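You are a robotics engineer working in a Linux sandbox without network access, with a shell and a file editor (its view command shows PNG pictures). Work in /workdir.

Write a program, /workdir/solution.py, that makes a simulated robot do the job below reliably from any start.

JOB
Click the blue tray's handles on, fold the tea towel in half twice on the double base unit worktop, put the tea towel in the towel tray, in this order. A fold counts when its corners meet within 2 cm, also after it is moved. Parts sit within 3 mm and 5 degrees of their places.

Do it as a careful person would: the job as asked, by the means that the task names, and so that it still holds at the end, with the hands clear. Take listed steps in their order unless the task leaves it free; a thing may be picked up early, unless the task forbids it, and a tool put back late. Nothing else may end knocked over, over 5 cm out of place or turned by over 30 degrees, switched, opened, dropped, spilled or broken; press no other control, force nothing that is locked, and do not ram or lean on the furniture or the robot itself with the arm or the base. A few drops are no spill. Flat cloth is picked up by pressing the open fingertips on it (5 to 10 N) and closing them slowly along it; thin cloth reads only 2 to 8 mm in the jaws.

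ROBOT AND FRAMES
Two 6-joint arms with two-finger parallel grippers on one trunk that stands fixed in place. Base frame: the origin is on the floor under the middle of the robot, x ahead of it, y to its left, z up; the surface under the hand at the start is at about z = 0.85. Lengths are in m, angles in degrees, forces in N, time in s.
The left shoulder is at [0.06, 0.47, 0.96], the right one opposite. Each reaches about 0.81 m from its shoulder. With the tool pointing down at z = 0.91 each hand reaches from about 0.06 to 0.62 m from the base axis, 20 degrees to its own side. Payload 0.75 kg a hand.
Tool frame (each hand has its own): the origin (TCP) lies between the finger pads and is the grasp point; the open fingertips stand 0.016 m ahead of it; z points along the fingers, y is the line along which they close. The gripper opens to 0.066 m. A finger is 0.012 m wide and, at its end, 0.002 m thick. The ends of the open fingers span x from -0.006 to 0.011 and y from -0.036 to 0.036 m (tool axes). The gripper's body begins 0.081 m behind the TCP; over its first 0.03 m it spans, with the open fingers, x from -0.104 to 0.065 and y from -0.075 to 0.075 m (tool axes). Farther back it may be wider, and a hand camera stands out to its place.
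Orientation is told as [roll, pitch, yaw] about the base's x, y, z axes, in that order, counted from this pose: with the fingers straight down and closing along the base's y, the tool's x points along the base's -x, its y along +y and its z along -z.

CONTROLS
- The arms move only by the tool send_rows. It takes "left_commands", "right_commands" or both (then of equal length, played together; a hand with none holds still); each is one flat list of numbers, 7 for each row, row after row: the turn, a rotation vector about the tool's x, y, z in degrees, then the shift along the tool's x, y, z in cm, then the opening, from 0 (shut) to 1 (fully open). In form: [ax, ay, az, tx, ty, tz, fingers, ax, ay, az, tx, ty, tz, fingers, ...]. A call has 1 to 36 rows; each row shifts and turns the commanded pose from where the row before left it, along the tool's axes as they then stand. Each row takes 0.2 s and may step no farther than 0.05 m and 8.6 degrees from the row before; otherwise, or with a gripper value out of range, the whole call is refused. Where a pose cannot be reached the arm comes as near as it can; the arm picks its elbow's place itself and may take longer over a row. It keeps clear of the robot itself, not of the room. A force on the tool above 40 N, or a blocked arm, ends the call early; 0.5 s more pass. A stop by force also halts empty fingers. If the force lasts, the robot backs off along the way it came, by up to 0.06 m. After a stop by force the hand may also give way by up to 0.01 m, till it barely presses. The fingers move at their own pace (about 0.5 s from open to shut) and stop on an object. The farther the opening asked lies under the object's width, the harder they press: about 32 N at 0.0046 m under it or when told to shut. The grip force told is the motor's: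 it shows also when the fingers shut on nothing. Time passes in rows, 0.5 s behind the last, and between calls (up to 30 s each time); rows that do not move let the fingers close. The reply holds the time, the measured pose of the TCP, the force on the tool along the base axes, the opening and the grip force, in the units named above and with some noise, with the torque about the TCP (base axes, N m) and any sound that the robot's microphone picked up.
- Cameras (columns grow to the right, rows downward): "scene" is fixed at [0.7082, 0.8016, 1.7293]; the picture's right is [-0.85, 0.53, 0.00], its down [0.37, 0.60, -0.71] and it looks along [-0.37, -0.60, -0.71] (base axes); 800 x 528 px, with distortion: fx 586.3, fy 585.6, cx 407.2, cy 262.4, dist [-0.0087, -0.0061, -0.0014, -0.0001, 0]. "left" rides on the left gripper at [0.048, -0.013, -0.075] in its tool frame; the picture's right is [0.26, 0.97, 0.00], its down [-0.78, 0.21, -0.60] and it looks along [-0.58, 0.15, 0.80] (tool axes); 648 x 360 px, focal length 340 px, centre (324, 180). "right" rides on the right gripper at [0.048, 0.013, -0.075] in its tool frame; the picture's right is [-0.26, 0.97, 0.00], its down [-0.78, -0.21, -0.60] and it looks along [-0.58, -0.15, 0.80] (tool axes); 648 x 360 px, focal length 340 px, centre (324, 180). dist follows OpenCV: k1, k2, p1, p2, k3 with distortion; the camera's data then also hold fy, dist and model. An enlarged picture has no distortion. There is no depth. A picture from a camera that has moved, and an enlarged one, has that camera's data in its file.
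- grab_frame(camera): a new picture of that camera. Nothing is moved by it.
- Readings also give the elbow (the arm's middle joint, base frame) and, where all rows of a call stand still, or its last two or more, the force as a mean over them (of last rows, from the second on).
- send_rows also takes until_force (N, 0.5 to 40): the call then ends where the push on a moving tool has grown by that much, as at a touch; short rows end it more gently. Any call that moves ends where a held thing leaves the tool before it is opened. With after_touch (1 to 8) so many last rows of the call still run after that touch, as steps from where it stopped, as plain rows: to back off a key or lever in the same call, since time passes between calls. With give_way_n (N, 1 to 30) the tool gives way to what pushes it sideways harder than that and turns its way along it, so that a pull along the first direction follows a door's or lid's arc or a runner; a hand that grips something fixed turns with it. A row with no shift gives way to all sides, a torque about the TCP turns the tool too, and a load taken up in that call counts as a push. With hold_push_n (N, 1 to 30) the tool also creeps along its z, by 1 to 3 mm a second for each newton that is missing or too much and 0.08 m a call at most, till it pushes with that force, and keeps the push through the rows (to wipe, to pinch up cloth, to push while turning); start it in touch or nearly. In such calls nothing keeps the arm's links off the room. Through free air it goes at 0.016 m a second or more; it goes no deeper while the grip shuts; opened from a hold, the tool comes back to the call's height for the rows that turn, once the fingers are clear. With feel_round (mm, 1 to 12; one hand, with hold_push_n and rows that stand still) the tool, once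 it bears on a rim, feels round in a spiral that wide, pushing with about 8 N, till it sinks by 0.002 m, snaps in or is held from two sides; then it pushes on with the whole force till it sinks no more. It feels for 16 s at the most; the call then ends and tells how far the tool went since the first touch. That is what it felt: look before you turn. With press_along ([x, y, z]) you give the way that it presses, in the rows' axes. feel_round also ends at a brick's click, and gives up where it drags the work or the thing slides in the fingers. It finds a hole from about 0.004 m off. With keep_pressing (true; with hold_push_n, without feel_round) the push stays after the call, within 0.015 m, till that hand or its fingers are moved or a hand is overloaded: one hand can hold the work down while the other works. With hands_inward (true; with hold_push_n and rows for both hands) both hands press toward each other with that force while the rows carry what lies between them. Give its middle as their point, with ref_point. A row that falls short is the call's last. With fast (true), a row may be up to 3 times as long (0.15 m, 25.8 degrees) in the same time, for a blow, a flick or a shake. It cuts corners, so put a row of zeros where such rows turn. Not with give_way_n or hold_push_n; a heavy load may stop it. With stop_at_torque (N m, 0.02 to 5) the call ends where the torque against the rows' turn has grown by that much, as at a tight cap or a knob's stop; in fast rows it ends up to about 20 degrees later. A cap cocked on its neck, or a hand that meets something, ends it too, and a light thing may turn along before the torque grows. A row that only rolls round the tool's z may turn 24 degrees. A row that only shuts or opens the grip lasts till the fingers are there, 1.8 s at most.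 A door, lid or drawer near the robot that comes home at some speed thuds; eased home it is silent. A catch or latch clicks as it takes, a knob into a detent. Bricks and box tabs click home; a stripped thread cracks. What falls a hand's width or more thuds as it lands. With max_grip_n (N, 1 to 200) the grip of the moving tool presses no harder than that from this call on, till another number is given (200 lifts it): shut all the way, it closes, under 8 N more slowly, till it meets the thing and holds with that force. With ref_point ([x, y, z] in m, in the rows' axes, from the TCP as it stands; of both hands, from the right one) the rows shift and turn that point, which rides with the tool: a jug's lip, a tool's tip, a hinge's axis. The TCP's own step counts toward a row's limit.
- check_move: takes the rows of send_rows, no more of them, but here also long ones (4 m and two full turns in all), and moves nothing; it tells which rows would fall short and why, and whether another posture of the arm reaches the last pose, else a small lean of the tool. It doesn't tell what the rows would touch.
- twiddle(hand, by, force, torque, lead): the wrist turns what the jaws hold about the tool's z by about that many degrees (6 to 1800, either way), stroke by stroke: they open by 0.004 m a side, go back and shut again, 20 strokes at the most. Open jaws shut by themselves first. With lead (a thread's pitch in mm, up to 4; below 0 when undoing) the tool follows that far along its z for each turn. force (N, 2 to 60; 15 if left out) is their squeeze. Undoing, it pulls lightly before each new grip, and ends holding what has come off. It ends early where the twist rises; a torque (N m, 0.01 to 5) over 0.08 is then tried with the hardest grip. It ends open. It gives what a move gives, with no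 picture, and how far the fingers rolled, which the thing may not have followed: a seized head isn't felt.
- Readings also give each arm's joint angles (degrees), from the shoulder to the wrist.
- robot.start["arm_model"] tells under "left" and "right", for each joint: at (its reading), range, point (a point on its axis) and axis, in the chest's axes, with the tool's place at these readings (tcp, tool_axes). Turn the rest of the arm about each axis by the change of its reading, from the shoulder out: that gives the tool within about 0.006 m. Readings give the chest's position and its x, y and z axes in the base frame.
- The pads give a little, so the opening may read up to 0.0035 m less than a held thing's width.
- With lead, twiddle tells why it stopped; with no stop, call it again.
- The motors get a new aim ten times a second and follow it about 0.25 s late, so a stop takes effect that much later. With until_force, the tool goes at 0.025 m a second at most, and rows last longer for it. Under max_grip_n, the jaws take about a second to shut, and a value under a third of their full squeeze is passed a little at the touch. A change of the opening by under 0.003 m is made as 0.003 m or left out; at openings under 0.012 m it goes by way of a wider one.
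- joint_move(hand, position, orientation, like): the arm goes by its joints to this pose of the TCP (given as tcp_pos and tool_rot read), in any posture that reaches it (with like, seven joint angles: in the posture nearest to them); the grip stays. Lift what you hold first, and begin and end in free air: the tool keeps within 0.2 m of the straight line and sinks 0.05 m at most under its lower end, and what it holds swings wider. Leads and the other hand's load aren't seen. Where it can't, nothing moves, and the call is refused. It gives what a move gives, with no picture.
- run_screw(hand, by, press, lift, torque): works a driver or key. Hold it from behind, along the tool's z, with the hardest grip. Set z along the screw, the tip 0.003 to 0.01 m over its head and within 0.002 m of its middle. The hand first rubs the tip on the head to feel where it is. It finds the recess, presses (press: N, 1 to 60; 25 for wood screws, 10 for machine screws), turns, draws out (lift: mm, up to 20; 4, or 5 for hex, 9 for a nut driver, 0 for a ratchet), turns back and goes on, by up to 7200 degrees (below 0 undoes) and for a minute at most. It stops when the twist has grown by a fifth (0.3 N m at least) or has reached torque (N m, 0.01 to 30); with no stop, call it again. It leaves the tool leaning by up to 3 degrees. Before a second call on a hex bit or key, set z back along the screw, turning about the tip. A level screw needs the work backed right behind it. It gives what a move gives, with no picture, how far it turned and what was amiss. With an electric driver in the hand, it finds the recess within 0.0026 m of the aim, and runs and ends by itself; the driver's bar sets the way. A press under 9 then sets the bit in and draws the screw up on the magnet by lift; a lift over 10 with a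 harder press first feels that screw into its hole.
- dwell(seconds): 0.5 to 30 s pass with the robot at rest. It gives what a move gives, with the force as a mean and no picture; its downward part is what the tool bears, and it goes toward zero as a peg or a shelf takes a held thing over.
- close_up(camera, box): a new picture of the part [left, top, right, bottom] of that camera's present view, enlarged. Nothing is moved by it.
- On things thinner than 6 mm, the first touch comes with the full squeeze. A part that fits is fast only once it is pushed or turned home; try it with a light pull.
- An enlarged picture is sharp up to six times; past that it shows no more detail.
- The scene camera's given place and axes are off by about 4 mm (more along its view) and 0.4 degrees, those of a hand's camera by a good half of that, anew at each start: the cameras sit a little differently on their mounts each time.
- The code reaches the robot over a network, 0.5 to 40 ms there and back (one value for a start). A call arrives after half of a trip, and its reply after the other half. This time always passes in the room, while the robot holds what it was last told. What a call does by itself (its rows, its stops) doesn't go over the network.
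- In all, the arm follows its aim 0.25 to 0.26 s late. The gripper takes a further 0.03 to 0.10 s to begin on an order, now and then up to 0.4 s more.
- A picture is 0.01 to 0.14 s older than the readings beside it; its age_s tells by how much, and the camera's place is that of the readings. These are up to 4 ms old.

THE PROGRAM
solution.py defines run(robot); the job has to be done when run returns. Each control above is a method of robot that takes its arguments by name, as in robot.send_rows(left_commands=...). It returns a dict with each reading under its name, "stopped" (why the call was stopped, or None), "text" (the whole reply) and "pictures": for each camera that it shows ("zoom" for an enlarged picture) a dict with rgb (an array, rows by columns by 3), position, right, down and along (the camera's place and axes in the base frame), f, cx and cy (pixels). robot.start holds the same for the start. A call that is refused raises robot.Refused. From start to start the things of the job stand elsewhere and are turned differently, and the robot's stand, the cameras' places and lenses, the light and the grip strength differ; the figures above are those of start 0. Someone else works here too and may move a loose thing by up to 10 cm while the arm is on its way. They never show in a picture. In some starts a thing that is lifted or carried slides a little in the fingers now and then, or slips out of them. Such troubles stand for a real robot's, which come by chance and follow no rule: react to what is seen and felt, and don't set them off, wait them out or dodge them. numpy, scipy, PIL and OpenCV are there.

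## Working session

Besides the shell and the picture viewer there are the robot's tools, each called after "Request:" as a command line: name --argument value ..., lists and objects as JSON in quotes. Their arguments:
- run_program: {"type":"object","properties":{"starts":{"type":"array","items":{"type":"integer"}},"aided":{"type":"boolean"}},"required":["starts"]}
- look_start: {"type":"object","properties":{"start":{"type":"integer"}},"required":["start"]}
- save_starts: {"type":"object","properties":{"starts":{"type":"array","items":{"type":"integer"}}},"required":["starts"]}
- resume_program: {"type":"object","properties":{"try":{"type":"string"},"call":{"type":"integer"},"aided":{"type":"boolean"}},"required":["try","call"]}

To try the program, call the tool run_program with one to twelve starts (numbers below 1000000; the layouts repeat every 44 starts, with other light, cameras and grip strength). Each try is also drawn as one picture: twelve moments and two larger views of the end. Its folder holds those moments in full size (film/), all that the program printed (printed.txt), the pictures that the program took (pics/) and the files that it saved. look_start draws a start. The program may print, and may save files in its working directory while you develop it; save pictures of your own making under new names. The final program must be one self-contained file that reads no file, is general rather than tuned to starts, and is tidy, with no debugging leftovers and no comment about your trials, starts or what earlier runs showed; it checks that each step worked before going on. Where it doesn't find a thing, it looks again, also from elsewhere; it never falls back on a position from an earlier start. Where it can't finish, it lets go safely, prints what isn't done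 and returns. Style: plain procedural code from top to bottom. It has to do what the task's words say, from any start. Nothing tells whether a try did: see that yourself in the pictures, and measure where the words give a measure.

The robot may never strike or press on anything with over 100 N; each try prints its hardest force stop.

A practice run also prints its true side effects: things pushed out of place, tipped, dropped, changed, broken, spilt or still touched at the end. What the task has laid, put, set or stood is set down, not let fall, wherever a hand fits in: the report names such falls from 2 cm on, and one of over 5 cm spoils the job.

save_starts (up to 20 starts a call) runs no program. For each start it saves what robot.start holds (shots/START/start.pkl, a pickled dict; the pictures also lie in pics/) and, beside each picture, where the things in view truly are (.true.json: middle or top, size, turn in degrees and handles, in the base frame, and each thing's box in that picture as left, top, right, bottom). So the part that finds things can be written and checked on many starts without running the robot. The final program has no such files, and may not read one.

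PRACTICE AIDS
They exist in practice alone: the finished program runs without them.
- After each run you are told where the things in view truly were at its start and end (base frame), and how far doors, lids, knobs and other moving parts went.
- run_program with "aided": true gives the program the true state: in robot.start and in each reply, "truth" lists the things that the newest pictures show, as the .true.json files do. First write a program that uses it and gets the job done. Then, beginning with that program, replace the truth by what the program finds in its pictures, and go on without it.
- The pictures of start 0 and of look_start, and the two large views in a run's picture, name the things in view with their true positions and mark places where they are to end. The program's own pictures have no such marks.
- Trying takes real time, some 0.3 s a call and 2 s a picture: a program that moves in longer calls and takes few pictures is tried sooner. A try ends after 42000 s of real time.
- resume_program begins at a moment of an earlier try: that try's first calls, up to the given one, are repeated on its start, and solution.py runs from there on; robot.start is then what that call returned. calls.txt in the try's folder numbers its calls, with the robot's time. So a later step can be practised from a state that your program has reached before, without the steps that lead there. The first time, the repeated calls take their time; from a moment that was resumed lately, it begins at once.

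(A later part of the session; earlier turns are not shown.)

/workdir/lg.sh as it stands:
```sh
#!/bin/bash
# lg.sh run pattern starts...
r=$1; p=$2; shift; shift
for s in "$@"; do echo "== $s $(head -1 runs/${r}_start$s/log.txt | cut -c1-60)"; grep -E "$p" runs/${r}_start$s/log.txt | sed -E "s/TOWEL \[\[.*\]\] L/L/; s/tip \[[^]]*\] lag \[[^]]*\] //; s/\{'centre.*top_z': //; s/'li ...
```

View /workdir/start0/pics/000_scene.png

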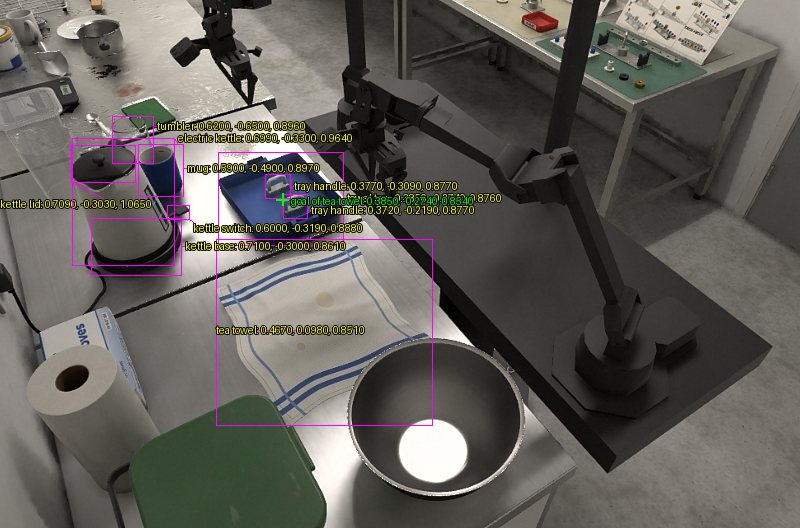

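```bash
cd /workdir && ls runs | grep 024 && cut -c1-230 runs/$(ls runs | grep 024 | head -1)/log.txt
```

```text
024_start107
024_start14
024_start171
024_start179
024_start245
024_start296
024_start333
024_start381
024_start428
024_start456
024_start51
024_start513
0.0 P {'over3': 0.03, 'glide': 1, 'apart': 0.002}
2.4 offset [-3, -9, 0] 0.993517017828201
19.2 cal left 7
19.2 cal right 7
19.2 calibrated True
37.0    feel 0.232 r err [1, 0, 0] F [-1, -5, 0] w 0.0000 
37.8    feel 0.244 r err [1, 0, 1] F [-1, -5, 1] w 0.0000 
38.5    feel 0.256 r err [1, 0, 1] F [-1, -5, 2] w 0.0000 
39.3    feel 0.268 r err [1, 1, 1] F [-1, -5, 2] w 0.0000 
40.0    feel 0.280 r err [0, 1, 0] F [-2, -6, 1] w 0.0000 
40.7    feel 0.292 r err [0, 1, 0] F [-2, -6, 2] w 0.0000 
41.5    feel 0.304 r err [-11, 4, -1] F [-8, -9, 4] w 0.0000 
43.4 EDGE -1
47.6    handle 0.92
47.6 TRAY 0.72 [451, -313, 850] 90.8 [440, -346, 854] [([0.451, -0.293, 0.876], -89.0, 0), ([0.44, -0.238, 0.877], -93.0, 0), ([0.442, -0.328, 0.877], -85.0, 0)]
51.2 HANDLE 0.99 vs scene [0, 8, 0] yaw -0.4
55.3    gripped r err [-1, 2, -1] F [3, 1, 7] w 0.0192 
56.1 HELD 0.71 [3, 0, 22] vs expected [-1, 0, 1] [-0.1 -0.4  0. ]
57.9 TONGUE 0.36 [10, 1, -2] [ 0.2 -0.2 -0.2] held 0.55 [0, 0, 0]
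59.5 TONGUE 0.24 [0, 0, 0] [-0.   0.  -0.2] held 0.24 [0, 0, 0]
61.8    seat 0.005 2 -> [0.1 0.9 3.9] [0.0, 1.0, 2.0] 
62.5    seat 0.002 2 -> [-0.2  0.5  2.2] [0.0, 1.0, 4.0] 
64.3 PULL [-1, 0, 7] [-0.0, -0.0, -3.0] [(26, 0), (27, 0), (65, 1)] -> [(26, 0), (27, 0), (72, 1)]
66.3    seat 0.001 6 -> [-0.3  0.8  2. ] [-0.0, 0.0, 9.0] 
67.0    seat 0 10 -> [-0.4  0.5  1.8] [-1.0, 1.0, 14.0] 
68.0    SOUND heard: snap
68.0    seat 0 18 -> [-0.2  0.9  0.7] [2.0, 1.0, 19.0] heard: snap
68.9    seat 0 28 -> [-0.3  0.9  0.6] [1.0, 1.0, 24.0] 
70.7 PULL [-4, -2, 5] [-0.0, 1.0, -7.0] [(27, 0), (28, 0), (63, 0)] -> [(31, 1), (32, 1), (68, 1)]
76.7    handle 0.85
76.7 TRAY 0.61 [449, -315, 850] 91.0 [436, -257, 854] [([0.45, -0.295, 0.876], -89.0, 0), ([0.438, -0.241, 0.877], -94.0, 0), ([0.452, -0.423, 0.913], -89.0, 0)]
80.8 HANDLE 0.99 vs scene [0, 7, 0] yaw -0.4
84.9    gripped r err [0, -1, -1] F [0, -1, 4] w 0.0192 
85.6 HELD 0.72 [4, 0, 21] vs expected [0, 0, 0] [-0.3 -0.1  0.1]
87.3 TONGUE 0.36 [10, 1, -1] [-0.1  0.1 -0.6] held 0.73 [0, 0, 0]
89.1 TONGUE 0.35 [0, 0, 0] [-0.   0.   0.1] held 0.53 [0, 0, 0]
91.4    seat 0.005 2 -> [ 0.  -0.1  3. ] [0.0, -0.0, 1.0] 
92.2    seat 0.002 2 -> [0.5 0.3 1.5] [0.0, -1.0, 4.0] 
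94.0 PULL [1, 1, 8] [1.0, 1.0, -1.0] [(26, 0), (65, 1), (63, 0)] -> [(26, 0), (73, 1), (63, 0)]
96.0    seat 0.001 6 -> [ 1.7 -0.7  1. ] [2.0, 2.0, 12.0] 
96.9    seat 0 10 -> [ 1.7 -0.9  1. ] [3.0, 1.0, 15.0] 
97.8    seat 0 18 -> [ 1.8 -0.7  0.8] [2.0, 1.0, 18.0] 
99.0    SOUND heard: snap
99.0    seat 0 28 -> [ 1.2 -0.6 -0. ] [0.0, 0.0, 24.0] heard: snap
100.9 PULL [-1, 0, 6] [-1.0, -1.0, -5.0] [(26, 0), (64, 0), (64, 0)] -> [(32, 1), (69, 1), (70, 1)]
108.0    handle 0.0
108.0    handle 0.0
108.0    handle 0.0
108.0 TRAY 0.62 [450, -313, 850] 90.9 None [([0.45, -0.293, 0.876], -89.0, 0), ([0.448, -0.165, 0.913], -89.0, 0), ([0.452, -0.421, 0.913], -89.0, 0)]
125.5 SLID 0.93 [17, 15] true [19, 16] z [-4, -7]
130.0 LOOK take1 left 0.99 vs scene [-1, -3, 0] vs truth [1, -2, 6]
130.0 LOOK take1 right 0.88 vs scene [-1, 0, 0] vs truth [-1, 0, 9]
132.2    under l err [1, 2, 0] F [-3, 3, 1] w 0.0659 r err [-2, 0, -1] F [-2, -4, 1] w 0.0659 
133.8    lifted l err [-1, 0, -2] F [0, 0, -4] w 0.0659 r err [0, 0, -4] F [-1, 0, -4] w 0.0659 
138.5    shut l err [0, 0, -1] F [0, 2, 2] w 0.0019 r err [2, -1, 2] F [0, -1, 1] w 0.0015 
139.6 TAB1 left 0.9 plain [-22, 15] taut [-12, 15] true (tool) [20, -2, -8] drawn [-14, 2] [-17, 1]
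139.6 TAB1 right 0.9 plain [-23, -14] taut [-11, -11] true (tool) [8, 0, -16] drawn [-13, 2] [-17, 1]
144.4 LOOK land1 left 1.0 moved [-6, -1, 0] vs truth [5, 2, 1] w 0.0019
144.4 LOOK land1 right 0.97 moved [0, -3, 0] vs truth [0, 1, 0] w 0.0015
155.6 RES1 left miss [14, 4, 12] aimed [12, 6] tip-low [-15, -7, 8] tab [1, 15, 12] hand [-3, -1] low moved [-7, -1] [-4, -6] [1, 0]
155.6 RES1 right miss [-12, 6, 4] aimed [-12, 7] tip-low [-32, 16, 9] tab [-1, -12, 14] hand [-2, 3] low moved [6, 0] [11, -3] [0, -1]
155.6 LOOK strip left 0.98 vs rigid [1, 0, 0] vs truth [7, 2, -9] under [8, 5, 3]
155.6 LOOK strip right 0.89 vs rigid [1, -2, 0] vs truth [3, -4, -1] under [-3, 2, 3]
171.9 TURNED 0.86 0.95 off [[8, -12, 0], [1, -13, 0]] true over [5, 9] z [3, -5] pairs [5, -15, 10] [4, 13, 8]
185.9 TURNED 0.84 0.95 off [[2, 0, 0], [1, 0, 0]] true over [10, 14] z [2, -10] pairs [4, -15, 9] [4, 11, 12]
190.7 LOOK take2 left 0.84 vs scene [3, -2, 2] vs truth [-4, -7, 4] under [-2, -2, 16]
190.7 LOOK take2 right 0.93 vs scene [-2, 2, -1] vs truth [-2, -3, 1] under [0, 2, 13]
190.7    far end 1.0 vs rigid [4, 2, 0] vs truth [4, -5, -6]
193.3    under l err [-2, -1, -1] F [-2, 2, 2] w 0.0659 r err [-2, 0, -1] F [-2, -3, 2] w 0.0659 
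194.8    lifted l err [0, 1, -3] F [0, 0, -4] w 0.0659 r err [-2, 1, -4] F [0, 0, -3] w 0.0659 
199.3    shut l err [1, 2, 3] F [1, 0, 1] w 0.0022 r err [3, -2, 3] F [0, -2, 1] w 0.0022 
201.1 TAB2 0.99 plain [-18, -13, 0] far end lag [3, 3, 0] free length 356 true (tool) [[-2, -1, -8], [6, 1, -19]] far vs truth [3, -6] under [7, -7]
207.0 LOOK land2 0.89 moved [5, 8, 1] vs truth [2, -2, -6] w 0.0022 0.0022
222.9 RES2 max 26 [[0,-3,-3],[3,2,3],[4,-11,4],[-6,12,-3]] miss [6, -9, 6] tip-low [-12, 9, 14] tab [[0, -4, 8], [-2, -16, 14]] hand [3, 1] low moved [5, 5] [6, 0] [-1, 0]
222.9 PACKET 0.99 [0, -7, 0] max 26 [[0,-3,-3],[3,2,3],[4,-11,4],[-6,12,-3]]
235.1    swivelled l err [7, 1, 10] F [6, -5, 7] w 0.0659 
241.9 BROUGHT 1.0 [-2, 2] -1 max 27 [[-1,2,-6],[-2,-3,4],[-11,6,3],[14,-4,-2]] vs truth [-1, 1, 8] over [27, 28, 37, 12]
247.4 LOOK take3 0.92 vs scene [-1, 0, -1] vs truth [-3, 1, 7]
249.7    under r err [-2, 1, -2] F [-2, -8, 1] w 0.0659 
251.3    lifted r err [-1, 0, -10] F [0, 0, -3] w 0.0659 
255.4    shut r err [1, 1, 4] F [1, 7, 0] w 0.0033 
255.4 HELD3 max 30 [[0,2,-2],[-1,-4,3],[-7,5,11],[8,-4,-13]] [[2, 2, -22], [7, 0, -28], [-3, 0, -36], [10, 2, -10]]
259.0 HANG max 29 [[-2,2,0],[1,-4,0],[-6,-5,12],[7,8,-11]] tabs [-23, -28, -37, -11] w 0.0033
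271.9    laid r err [1, 0, 4] F [1, 0, 2] w 0.0033 
271.9 LAID max 29 [[1,3,0],[-3,-3,3],[0,6,13],[2,-5,-14]] [-12, 0, 23]
278.9 END max 21 [[-1,3,-2],[-2,-3,2],[-3,9,1],[7,-9,-2]] [65, 88, 7] 0.29
```

```bash
cd /workdir && W=170 ./lg.sh 024 'HELD |TONGUE|seat|PULL|HANDLE' 456 245 333 513
```

```text
== 456 0.0 P {'over3': 0.03, 'glide': 0.5, 'apart': 0.002}
48.3 HANDLE 0.95 vs scene [1, -11, -4] yaw -1.2
53.2 HELD 0.75 [5, 0, 18] vs expected [1, 0, -4] [-0.  -0.5 -0.2]
54.9 TONGUE 0.4 [-11, 4, 1] [ 0.2 -0.2 -0.1] held 0.69 [0, 0, 0]
56.6 TONGUE 0.24 [-1, -1, 0] [-0.   0.  -0.3] held 0.3 [0, 0, 0]
58.8    seat 0.005 2 -> [0.  1.2 5.1] [1.0, -0.0, 2.0] 
59.6    seat 0.002 2 -> [-0.4  1.1  1.6] [1.0, 0.0, 2.0] 
61.5 PULL [-2, 0, 9] [-0.0, 1.0, -3.0] [(26, 0), (66, 1), (27, 0)] -> [(26, 0), (74, 2), (27, 0)]
63.4    seat 0.001 6 -> [-0.3  0.5  5. ] [-0.0, 0.0, 14.0] 
64.1    seat 0 10 -> [-0.5  1.3  2.5] [-3.0, -1.0, 15.0] 
65.1    seat 0 18 -> [-0.6  1.2  2.3] [-2.0, -1.0, 22.0] 
66.0    seat 0 28 -> [-0.3  1.8 -1.3] [-1.0, -1.0, 24.0] 
67.8 PULL [-2, 0, 8] [0.0, 1.0, -4.0] [(26, 0), (65, 3), (27, 0)] -> [(26, 0), (72, 3), (27, 0)]
77.3 HANDLE 0.99 vs scene [1, -8, -5] yaw -0.4
82.2 HELD 0.75 [7, 0, 19] vs expected [1, 0, -4] [ 0.4 -0.3  0.1]
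84.0 TONGUE 0.39 [-9, 3, 0] [-0.1 -0.5 -0.8] held 0.72 [0, 0, 0]
85.5 TONGUE 0.16 [1, 0, 0] [0. 0. 0.] held 0.4 [0, 0, 0]
87.7    seat 0.005 2 -> [0.1 0.8 3.9] [-0.0, 0.0, 3.0] 
88.5    seat 0.002 2 -> [-0.1  1.5  1.2] [1.0, 0.0, 2.0] 
90.3 PULL [-2, 0, 7] [-0.0, -1.0, -3.0] [(26, 0), (65, 0), (66, 1)] -> [(26, 0), (65, 0), (73, 1)]
92.3    seat 0.001 6 -> [-0.2  3.2 -0.1] [-0.0, -0.0, 6.0] 
93.0    seat 0 10 -> [-0.2  3.1 -0.2] [-1.0, -0.0, 11.0] 
94.0    seat 0 18 -> [-0.2  3.1 -0.4] [-2.0, -2.0, 17.0] 
94.9    seat 0 28 -> [ 0.1  3.  -1.4] [2.0, 2.0, 26.0] heard: snap
96.7 PULL [-2, -1, 5] [0.0, 0.0, -7.0] [(26, 0), (65, 0), (64, 0)] -> [(31, 1), (70, 1), (69, 1)]
== 245 0.0 P {'over3': 0.024, 'glide': 1, 'apart': 0}
50.0 HANDLE 0.99 vs scene [-1, 1, -3] yaw -0.2
54.7 HELD 0.81 [4, 0, 19] vs expected [0, 0, -2] [0.2 0.1 0.4]
56.5 TONGUE 0.24 [12, -1, 0] [ 0.1  0.1 -0.1] held 0.83 [0, 0, 0]
65.0 HANDLE 0.99 vs scene [-1, 0, -4] yaw -0.1
69.9 HELD 0.83 [3, 0, 20] vs expected [0, 0, -3] [-0.2 -0.5  0.5]
71.6 TONGUE 0.48 [-3, 1, -1] [ 0.2  0.1 -0. ] held 0.84 [0, 0, 0]
73.4 TONGUE 0.12 [-1, -1, 0] [-0.  -0.  -0.2] held 0.23 [0, 0, 0]
76.0    seat 0.001 6 -> [-0.8 -1.1  1.8] [5.0, 3.0, 9.0] 
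76.9    seat 0 10 -> [-0.9 -1.1  1.7] [-0.0, 0.0, 10.0] 
77.8    seat 0 18 -> [-0.8 -1.2  1.4] [4.0, 2.0, 17.0] 
79.0    seat 0 28 -> [-1.  -1.   0.3] [3.0, 4.0, 21.0] heard: snap
80.7 PULL [-2, -2, 6] [0.0, 1.0, -6.0] [(26, 0), (63, 0), (-796, 101)] -> [(33, 1), (69, 1), (-796, 101)]
== 333 0.0 P {'over3': 0.03, 'glide': 0.5, 'apart': 0}
50.0 HANDLE 1.0 vs scene [1, 3, -2] yaw 0.5
54.8 HELD 0.72 [2, 0, 20] vs expected [0, 0, -2] [-0.4 -0.2  0.1]
56.7 TONGUE 0.3 [-1, 2, 0] [ 0.2  0.2 -0.2] held 0.71 [0, 0, 0]
64.8 HANDLE 1.0 vs scene [0, 3, -1] yaw 0.5
69.7 HELD 0.72 [4, 0, 23] vs expected [0, 0, -1] [ 0.1 -0.5  0.4]
71.3 TONGUE 0.5 [0, 2, 0] [0.3 0.4 0.2] held 0.75 [0, 0, 0]
73.0 TONGUE 0.17 [0, 0, 0] [-0.   0.  -0.2] held 0.19 [0, 0, 0]
75.7    seat 0.001 6 -> [-0.9 -0.2  1.4] [3.0, 1.0, 11.0] 
76.6    seat 0 10 -> [-0.4  0.1  1.3] [4.0, 1.0, 14.0] 
77.5    seat 0 18 -> [-0.8 -0.2  1.1] [-3.0, 0.0, 16.0] 
78.7    seat 0 28 -> [-0.2 -0.5 -0.4] [7.0, 2.0, 27.0] heard: snap
80.4 PULL [-2, -1, 5] [-3.0, -2.0, -5.0] [(28, 0), (67, 0), (8, 102)] -> [(32, 1), (68, 1), (8, 102)]
== 513 0.0 P {'over3': 0.03, 'glide': 1, 'apart': 0.002}
46.1 HANDLE 0.99 vs scene [0, -2, 1] yaw 0.1
51.0 HELD 0.69 [3, 0, 22] vs expected [0, 0, 0] [-0.6 -0.1 -0.2]
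52.6 TONGUE 0.43 [-2, 0, 1] [ 0.1  0.1 -0.1] held 0.67 [0, 0, 0]
54.4 TONGUE 0.14 [0, 0, 0] [ 0.  0. -0.] held 0.43 [0, 0, -1]
56.8    seat 0.001 6 -> [-0.   0.2  2.1] [0.0, -1.0, 15.0] 
57.5    seat 0 10 -> [ 0.1 -0.1  2. ] [0.0, 1.0, 17.0] 
58.5    seat 0 18 -> [-0. -0.  1.] [0.0, -1.0, 19.0] heard: snap
59.4    seat 0 28 -> [ 0.2 -0.   0.8] [1.0, -1.0, 27.0] 
61.2 PULL [-3, -2, 5] [1.0, 0.0, -5.0] [(26, 0), (63, 0), (27, 0)] -> [(32, 1), (68, 1), (33, 1)]
70.7 HANDLE 0.99 vs scene [1, -2, 1] yaw 0.0
75.5 HELD 0.62 [4, 0, 22] vs expected [0, 0, 0] [-0.5  0.1 -0.1]
77.2 TONGUE 0.49 [-2, -1, 0] [ 0.2 -0.   0.5] held 0.69 [0, 0, 0]
78.9 TONGUE 0.04 [0, 0, 0] [-0.  0.  0.] held 0.19 [0, 0, 0]
81.3    seat 0.001 6 -> [0.1 0.4 1.6] [-1.0, 0.0, 14.0] 
82.1    seat 0 10 -> [0.2 0.8 0.8] [-1.0, -1.0, 16.0] heard: snap
83.0    seat 0 18 -> [0.  0.6 0.6] [1.0, 0.0, 25.0] 
84.0    seat 0 28 -> [-0.1  0.5  0.4] [-1.0, -0.0, 31.0] 
85.7 PULL [-3, 0, 5] [0.0, -1.0, -5.0] [(26, 0), (63, 0), (63, 0)] -> [(29, 1), (65, 1), (68, 1)]
```

```bash
cd /workdir && W=250 ./lg.sh 024 'RES1|RES2|TAB2|land2|HELD3|END' 107 14 171 179 245 296 333 381 428 456 51 513
```

```text
== 107 0.0 P {'over3': 0.03, 'glide': 1, 'apart': 0.002}
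155.6 RES1 left miss [14, 4, 12] aimed [12, 6] tip-low [-15, -7, 8] tab [1, 15, 12] hand [-3, -1] low moved [-7, -1] [-4, -6] [1, 0]
155.6 RES1 right miss [-12, 6, 4] aimed [-12, 7] tip-low [-32, 16, 9] tab [-1, -12, 14] hand [-2, 3] low moved [6, 0] [11, -3] [0, -1]
201.1 TAB2 0.99 plain [-18, -13, 0] far end lag [3, 3, 0] free length 356 true (tool) [[-2, -1, -8], [6, 1, -19]] far vs truth [3, -6] under [7, -7]
207.0 LOOK land2 0.89 moved [5, 8, 1] vs truth [2, -2, -6] w 0.0022 0.0022
222.9 RES2 max 26 [[0,-3,-3],[3,2,3],[4,-11,4],[-6,12,-3]] miss [6, -9, 6] tip-low [-12, 9, 14] tab [[0, -4, 8], [-2, -16, 14]] hand [3, 1] low moved [5, 5] [6, 0] [-1, 0]
255.4 HELD3 max 30 [[0,2,-2],[-1,-4,3],[-7,5,11],[8,-4,-13]] [[2, 2, -22], [7, 0, -28], [-3, 0, -36], [10, 2, -10]]
278.9 END max 21 [[-1,3,-2],[-2,-3,2],[-3,9,1],[7,-9,-2]] [65, 88, 7] 0.29
== 14 0.0 P {'over3': 0.024, 'glide': 0, 'apart': 0.002}
151.9 RES1 left miss [13, 4, 2] aimed [12, 6] tip-low [-4, -10, 9] tab [1, 14, 12] hand [1, 0] low moved [-2, -1] [0, 0] [0, 0]
151.9 RES1 right miss [-13, 8, 2] aimed [-12, 7] tip-low [-29, 22, 7] tab [-3, -10, 11] hand [0, 0] low moved [2, 0] [1, 0] [0, 0]
197.4 TAB2 0.95 plain [-19, -16, 0] far end lag [8, 10, 0] free length 355 true (tool) [[-3, 1, -7], [5, 1, -19]] far vs truth [2, -1] under [-3, -2]
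203.1 LOOK land2 0.91 moved [1, 1, 0] vs truth [0, -2, 1] w 0.0023 0.0021
219.7 RES2 max 20 [[7,-6,-5],[-4,7,4],[-4,-7,8],[1,6,-7]] miss [-8, 0, 12] tip-low [-23, 15, 12] tab [[-2, -3, 4], [-6, -17, 7]] hand [-1, 1] low moved [2, 2] [5, -2] [6, 1]
251.6 HELD3 max 18 [[-4,-1,2],[5,-2,-4],[-2,7,7],[2,-4,-7]] [[7, 3, -26], [9, -1, -16], [-2, -2, -28], [11, 3, -16]]
274.2 END max 19 [[-7,4,-5],[6,-7,3],[1,7,6],[1,-4,-5]] [61, 95, 10] 0.28
== 171 0.0 P {'over3': 0.03, 'glide': 0, 'apart': 0.002}
144.2 RES1 left miss [9, 7, 1] aimed [12, 6] tip-low [-14, -6, 10] tab [3, 14, 16] hand [0, 0] low moved [-1, -1] [1, 1] [0, 0]
144.2 RES1 right miss [-14, 9, 4] aimed [-12, 7] tip-low [-35, 21, 7] tab [0, -8, 17] hand [-1, 2] low moved [1, 0] [0, 0] [0, 0]
176.0 TAB2 0.85 plain [-20, -17, 0] far end lag [6, 5, 0] free length 356 true (tool) [[0, -2, -9], [8, -2, -20]] far vs truth [1, -4] under [1, 0]
181.5 LOOK land2 0.91 moved [2, 5, 0] vs truth [1, -1, 2] w 0.0022 0.0022
197.2 RES2 max 15 [[4,-4,-4],[-1,8,2],[0,-7,5],[-4,4,-4]] miss [0, 1, 8] tip-low [-19, 16, 13] tab [[1, -4, 6], [-1, -17, 13]] hand [-1, 2] low moved [2, 2] [2, 0] [1, 1]
229.7 HELD3 max 37 [[9,-1,-13],[-6,-5,7],[-11,6,17],[9,0,-13]] [[5, 0, -3], [6, -1, -28], [-6, -2, -38], [4, 0, -3]]
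253.0 END max 28 [[-8,9,-5],[-3,-5,5],[0,9,7],[10,-12,-5]] [86, -67, 10] 0.28
== 179 0.0 P {'over3': 0.024, 'glide': 0.5, 'apart': 0}
162.0 RES1 left miss [11, -4, 4] aimed [12, 6] tip-low [-15, -21, 10] tab [3, 13, 14] hand [0, -2] low moved [-2, -1] [-2, -3] [0, 0]
162.0 RES1 right miss [-15, 9, 2] aimed [-12, 7] tip-low [-31, 20, 7] tab [0, -8, 15] hand [2, 0] low moved [2, 0] [9, -3] [-1, 0]
207.6 TAB2 0.95 plain [-21, -14, 0] far end lag [8, 9, 0] free length 347 true (tool) [[1, 1, -10], [9, 2, -25]] far vs truth [4, -6] under [-4, -3]
213.5 LOOK land2 0.84 moved [6, 5, 0] vs truth [2, -7, -1] w 0.0022 0.0022
229.7 RES2 max 24 [[0,1,-2],[-1,2,2],[4,-14,1],[-2,9,-2]] miss [2, -11, 4] tip-low [-18, 9, 13] tab [[0, -6, 9], [-3, -22, 18]] hand [1, 1] low moved [6, 5] [3, -1] [0, 0]
262.1 HELD3 max 43 [[4,-1,4],[5,-2,5],[-5,6,16],[-3,-4,-26]] [[9, 2, -13], [10, 1, -13], [1, 2, -27], [14, 26, 6]]
285.2 END max 50 [[-3,7,-1],[1,4,1],[-5,18,0],[6,-30,-1]] [50, 84, 6] 0.29
== 245 0.0 P {'over3': 0.024, 'glide': 1, 'apart': 0}
133.0 RES1 left miss [4, 8, 2] aimed [12, 6] tip-low [-13, -9, 9] tab [2, 15, 12] hand [0, 0] low moved [-8, -1] [-2, -4] [0, 0]
133.0 RES1 right miss [-15, 9, 2] aimed [-12, 7] tip-low [-32, 21, 8] tab [0, -10, 15] hand [0, 1] low moved [8, 0] [11, -4] [-1, 0]
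177.7 TAB2 0.76 plain [-17, -16, 0] far end lag [5, 2, 0] free length 355 true (tool) [[2, 0, -12], [10, 1, -26]] far vs truth [2, -5] under [5, -4]
183.8 LOOK land2 0.92 moved [3, 6, 0] vs truth [0, -3, 3] w 0.0024 0.0022
199.8 RES2 max 28 [[1,4,-3],[1,1,2],[5,-14,3],[-8,9,-3]] miss [7, -13, 6] tip-low [-11, 13, 13] tab [[-2, -8, 7], [-5, -22, 16]] hand [1, 1] low moved [4, 3] [4, 0] [-1, 0]
232.7 HELD3 max 41 [[4,-5,0],[2,-2,5],[-6,6,18],[1,1,-22]] [[10, 3, -8], [6, 1, -13], [-3, 0, -27], [7, 19, 8]]
255.7 END max 60 [[-6,3,-1],[-4,7,1],[-10,21,2],[19,-32,-1]] [-76, 51, 6] 0.28
== 296 0.0 P {'over3': 0.03, 'glide': 0, 'apart': 0}
153.3 RES1 left miss [6, 9, 2] aimed [12, 6] tip-low [-13, -7, 7] tab [-1, 17, 10] hand [-1, 1] low moved [-2, 0] [4, 1] [1, -1]
153.3 RES1 right miss [-15, 10, 2] aimed [-12, 7] tip-low [-34, 23, 7] tab [0, -8, 17] hand [-1, 2] low moved [1, 1] [0, 0] [-1, 0]
185.5 TAB2 0.81 plain [-20, -16, 0] far end lag [3, 4, 0] free length 355 true (tool) [[-2, 1, -7], [8, 0, -21]] far vs truth [2, -1] under [2, 7]
191.1 LOOK land2 0.92 moved [-1, 1, 0] vs truth [2, 0, 2] w 0.0023 0.0023
206.6 RES2 max 17 [[4,-4,-4],[0,10,2],[2,-7,5],[-5,2,-4]] miss [2, 3, 8] tip-low [-17, 18, 13] tab [[0, -3, 7], [-1, -18, 16]] hand [0, 1] low moved [-1, 0] [3, 0] [0, 0]
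238.6 HELD3 max 22 [[4,-1,-7],[2,-6,3],[-10,3,10],[4,4,-6]] [[4, 3, -13], [8, -1, -23], [-2, 4, -34], [0, 3, -13]]
261.8 END max 17 [[-5,2,-2],[4,-10,3],[-3,6,2],[5,3,-2]] [66, 93, 7] 0.29
== 333 0.0 P {'over3': 0.03, 'glide': 0.5, 'apart': 0}
134.9 RES1 left miss [3, 11, 1] aimed [12, 6] tip-low [-14, -4, 11] tab [2, 13, 13] hand [1, 0] low moved [-5, 0] [-1, -3] [0, 0]
134.9 RES1 right miss [-8, 13, 5] aimed [-12, 7] tip-low [-34, 24, 11] tab [0, -7, 18] hand [0, -1] low moved [7, 0] [8, -3] [0, 0]
166.6 TAB2 0.79 plain [-19, -13, 0] far end lag [2, -6, 0] free length 355 true (tool) [[-3, 1, -6], [1, 2, -18]] far vs truth [1, -6] under [3, -3]
172.5 LOOK land2 0.81 moved [2, 4, 0] vs truth [1, -3, 2] w 0.0023 0.0023
188.2 RES2 max 16 [[7,-1,-4],[-2,4,2],[2,-7,5],[-6,3,-4]] miss [0, -2, 8] tip-low [-17, 12, 13] tab [[0, 0, 6], [-2, -10, 14]] hand [0, 3] low moved [1, 1] [6, 2] [0, 0]
230.8 HELD3 max 24 [[4,-5,-8],[0,-2,1],[-6,4,12],[3,2,-5]] [[8, 3, -11], [4, 1, -20], [-4, -1, -32], [1, 2, -13]]
253.9 END max 15 [[-8,0,-3],[4,-7,3],[-1,5,4],[4,1,-3]] [-83, 61, 8] 0.27
== 381 0.0 P {'over3': 0.024, 'glide': 1, 'apart': 0.002}
131.2 RES1 left miss [5, 9, 1] aimed [12, 6] tip-low [-13, -4, 10] tab [0, 12, 14] hand [0, -1] low moved [-5, -1] [-4, -5] [0, 0]
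131.2 RES1 right miss [-13, 9, 1] aimed [-12, 7] tip-low [-31, 20, 7] tab [-1, -9, 14] hand [0, 0] low moved [6, 0] [15, -5] [0, 0]
175.7 TAB2 0.82 plain [-13, -15, 0] far end lag [4, -1, 0] free length 356 true (tool) [[3, 2, -10], [10, 2, -22]] far vs truth [2, -4] under [8, -4]
181.6 LOOK land2 0.92 moved [3, 5, 0] vs truth [1, -1, 2] w 0.0023 0.0021
192.4 RES2 max 21 [[4,1,-3],[1,2,3],[3,-11,3],[-7,7,-3]] miss [4, -9, 6] tip-low [-14, 11, 14] tab [[-1, -7, 5], [-3, -20, 11]] hand [0, 1] low moved [3, 2] [10, 2] [0, 0]
226.2 HELD3 max 25 [[-1,-5,-1],[0,-2,1],[-7,4,11],[7,2,-10]] [[9, 3, -21], [6, 1, -21], [-1, 0, -32], [4, 2, -8]]
249.6 END max 19 [[-4,-2,-3],[1,-3,3],[-5,8,4],[8,-4,-3]] [57, 93, 8] 0.29
== 428 0.0 P {'over3': 0.024, 'glide': 0, 'apart': 0.002}
157.9 RES1 left miss [7, 9, 1] aimed [12, 6] tip-low [-12, -6, 10] tab [-1, 18, 12] hand [-1, -1] low moved [-2, -1] [0, 0] [0, 0]
157.9 RES1 right miss [-11, 10, 1] aimed [-12, 7] tip-low [-37, 21, 9] tab [-1, -7, 17] hand [0, 0] low moved [2, 0] [2, -1] [0, 0]
215.9 TAB2 0.85 plain [-23, -14, 0] far end lag [6, -1, 0] free length 356 true (tool) [[-2, -1, -8], [3, -1, -20]] far vs truth [2, -5] under [3, -3]
222.1 LOOK land2 0.88 moved [7, 6, 0] vs truth [-1, -5, 2] w 0.0022 0.0024
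237.9 RES2 max 21 [[5,1,-3],[-2,2,2],[1,-10,4],[-6,9,-3]] miss [0, -9, 6] tip-low [-20, 11, 14] tab [[-1, -4, 10], [-4, -15, 18]] hand [1, 2] low moved [9, 6] [6, 0] [2, 1]
270.1 HELD3 max 26 [[-2,-4,0],[1,1,0],[-7,5,10],[7,-1,-11]] [[9, 2, -21], [4, 0, -18], [-1, 0, -30], [7, 2, -6]]
293.5 END max 20 [[-5,-3,-3],[3,-1,2],[-4,9,4],[7,-6,-3]] [63, 93, 8] 0.29
== 456 0.0 P {'over3': 0.03, 'glide': 0.5, 'apart': 0.002}
148.7 RES1 left miss [8, 7, 2] aimed [12, 6] tip-low [-10, -6, 10] tab [2, 13, 9] hand [1, -1] low moved [-6, -1] [0, -2] [0, 0]
148.7 RES1 right miss [-13, 8, 1] aimed [-12, 7] tip-low [-33, 17, 10] tab [0, -8, 13] hand [-1, 0] low moved [6, 0] [6, -3] [-1, 0]
180.0 TAB2 0.93 plain [-21, -14, 0] far end lag [7, 8, 0] free length 355 true (tool) [[2, -1, -11], [10, 0, -22]] far vs truth [-1, -4] under [2, -4]
186.3 LOOK land2 0.94 moved [4, 3, 0] vs truth [-1, -4, 1] w 0.0023 0.0023
197.8 RES2 max 22 [[9,0,-4],[-5,3,3],[-4,-11,4],[0,9,-4]] miss [-9, -8, 8] tip-low [-25, 10, 13] tab [[0, -6, 6], [-3, -20, 11]] hand [-1, 1] low moved [4, 3] [8, -1] [0, -1]
229.6 HELD3 max 49 [[-1,-9,-14],[-2,1,12],[-7,12,22],[11,-5,-20]] [[18, 13, -12], [6, -2, -31], [-7, -4, -41], [16, 8, 1]]
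252.4 END max 38 [[-13,-2,-5],[0,3,4],[-3,15,5],[14,-17,-5]] [61, 91, 10] 0.29
== 51 0.0 P {'over3': 0.024, 'glide': 0.5, 'apart': 0.002}
143.4 RES1 left miss [16, 5, 4] aimed [12, 6] tip-low [-5, -9, 10] tab [0, 15, 7] hand [-1, 0] low moved [-5, 0] [-1, -2] [-1, 1]
143.4 RES1 right miss [-11, 6, 3] aimed [-12, 7] tip-low [-27, 18, 9] tab [-1, -8, 11] hand [1, 0] low moved [4, 1] [8, -3] [0, 1]
186.8 TAB2 1.0 plain [-17, -14, 0] far end lag [6, 8, 0] free length 355 true (tool) [[1, -2, -5], [7, -1, -14]] far vs truth [-1, -1] under [-1, -10]
192.7 LOOK land2 0.95 moved [9, 4, 0] vs truth [2, 0, -1] w 0.0019 0.0019
203.8 RES2 max 24 [[4,-3,-4],[-2,1,3],[-1,-10,4],[-2,13,-4]] miss [-2, -10, 8] tip-low [-16, 9, 15] tab [[-1, -4, 3], [-2, -14, 8]] hand [1, 1] low moved [6, 3] [6, 0] [0, -1]
236.6 HELD3 max 29 [[-3,-2,2],[0,1,1],[-5,8,10],[7,-6,-13]] [[5, 0, -27], [4, -2, -24], [-5, -3, -33], [13, 1, -10]]
259.8 END max 25 [[-6,1,-3],[2,1,3],[-1,11,5],[4,-12,-3]] [63, 97, 9] 0.29
== 513 0.0 P {'over3': 0.03, 'glide': 1, 'apart': 0.002}
137.1 RES1 left miss [1, 6, 1] aimed [12, 6] tip-low [-14, -8, 9] tab [-3, 13, 10] hand [1, -1] low moved [-5, -1] [-7, -3] [0, 0]
137.1 RES1 right miss [-19, 8, 1] aimed [-12, 7] tip-low [-36, 17, 8] tab [0, -9, 15] hand [0, 0] low moved [6, 0] [19, -2] [-1, -1]
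180.7 TAB2 0.78 plain [-23, -15, 0] far end lag [6, 3, 0] free length 355 true (tool) [[-3, -2, -9], [10, -1, -26]] far vs truth [2, -5] under [6, 0]
186.5 LOOK land2 0.82 moved [3, 6, 0] vs truth [0, -1, 2] w 0.0023 0.0023
202.5 RES2 max 19 [[2,1,-2],[1,9,3],[4,-11,3],[-7,2,-2]] miss [5, -2, 5] tip-low [-20, 17, 16] tab [[0, -4, 10], [-2, -22, 18]] hand [2, 2] low moved [4, 2] [6, 1] [0, 0]
237.4 HELD3 max 34 [[7,0,-12],[-4,-9,5],[-10,6,17],[6,4,-11]] [[3, 0, -5], [10, -2, -26], [-7, -5, -37], [-1, 0, -6]]
261.1 END max 25 [[-6,1,-4],[-5,-7,2],[-4,10,7],[14,-4,-4]] [61, 88, 9] 0.29
```

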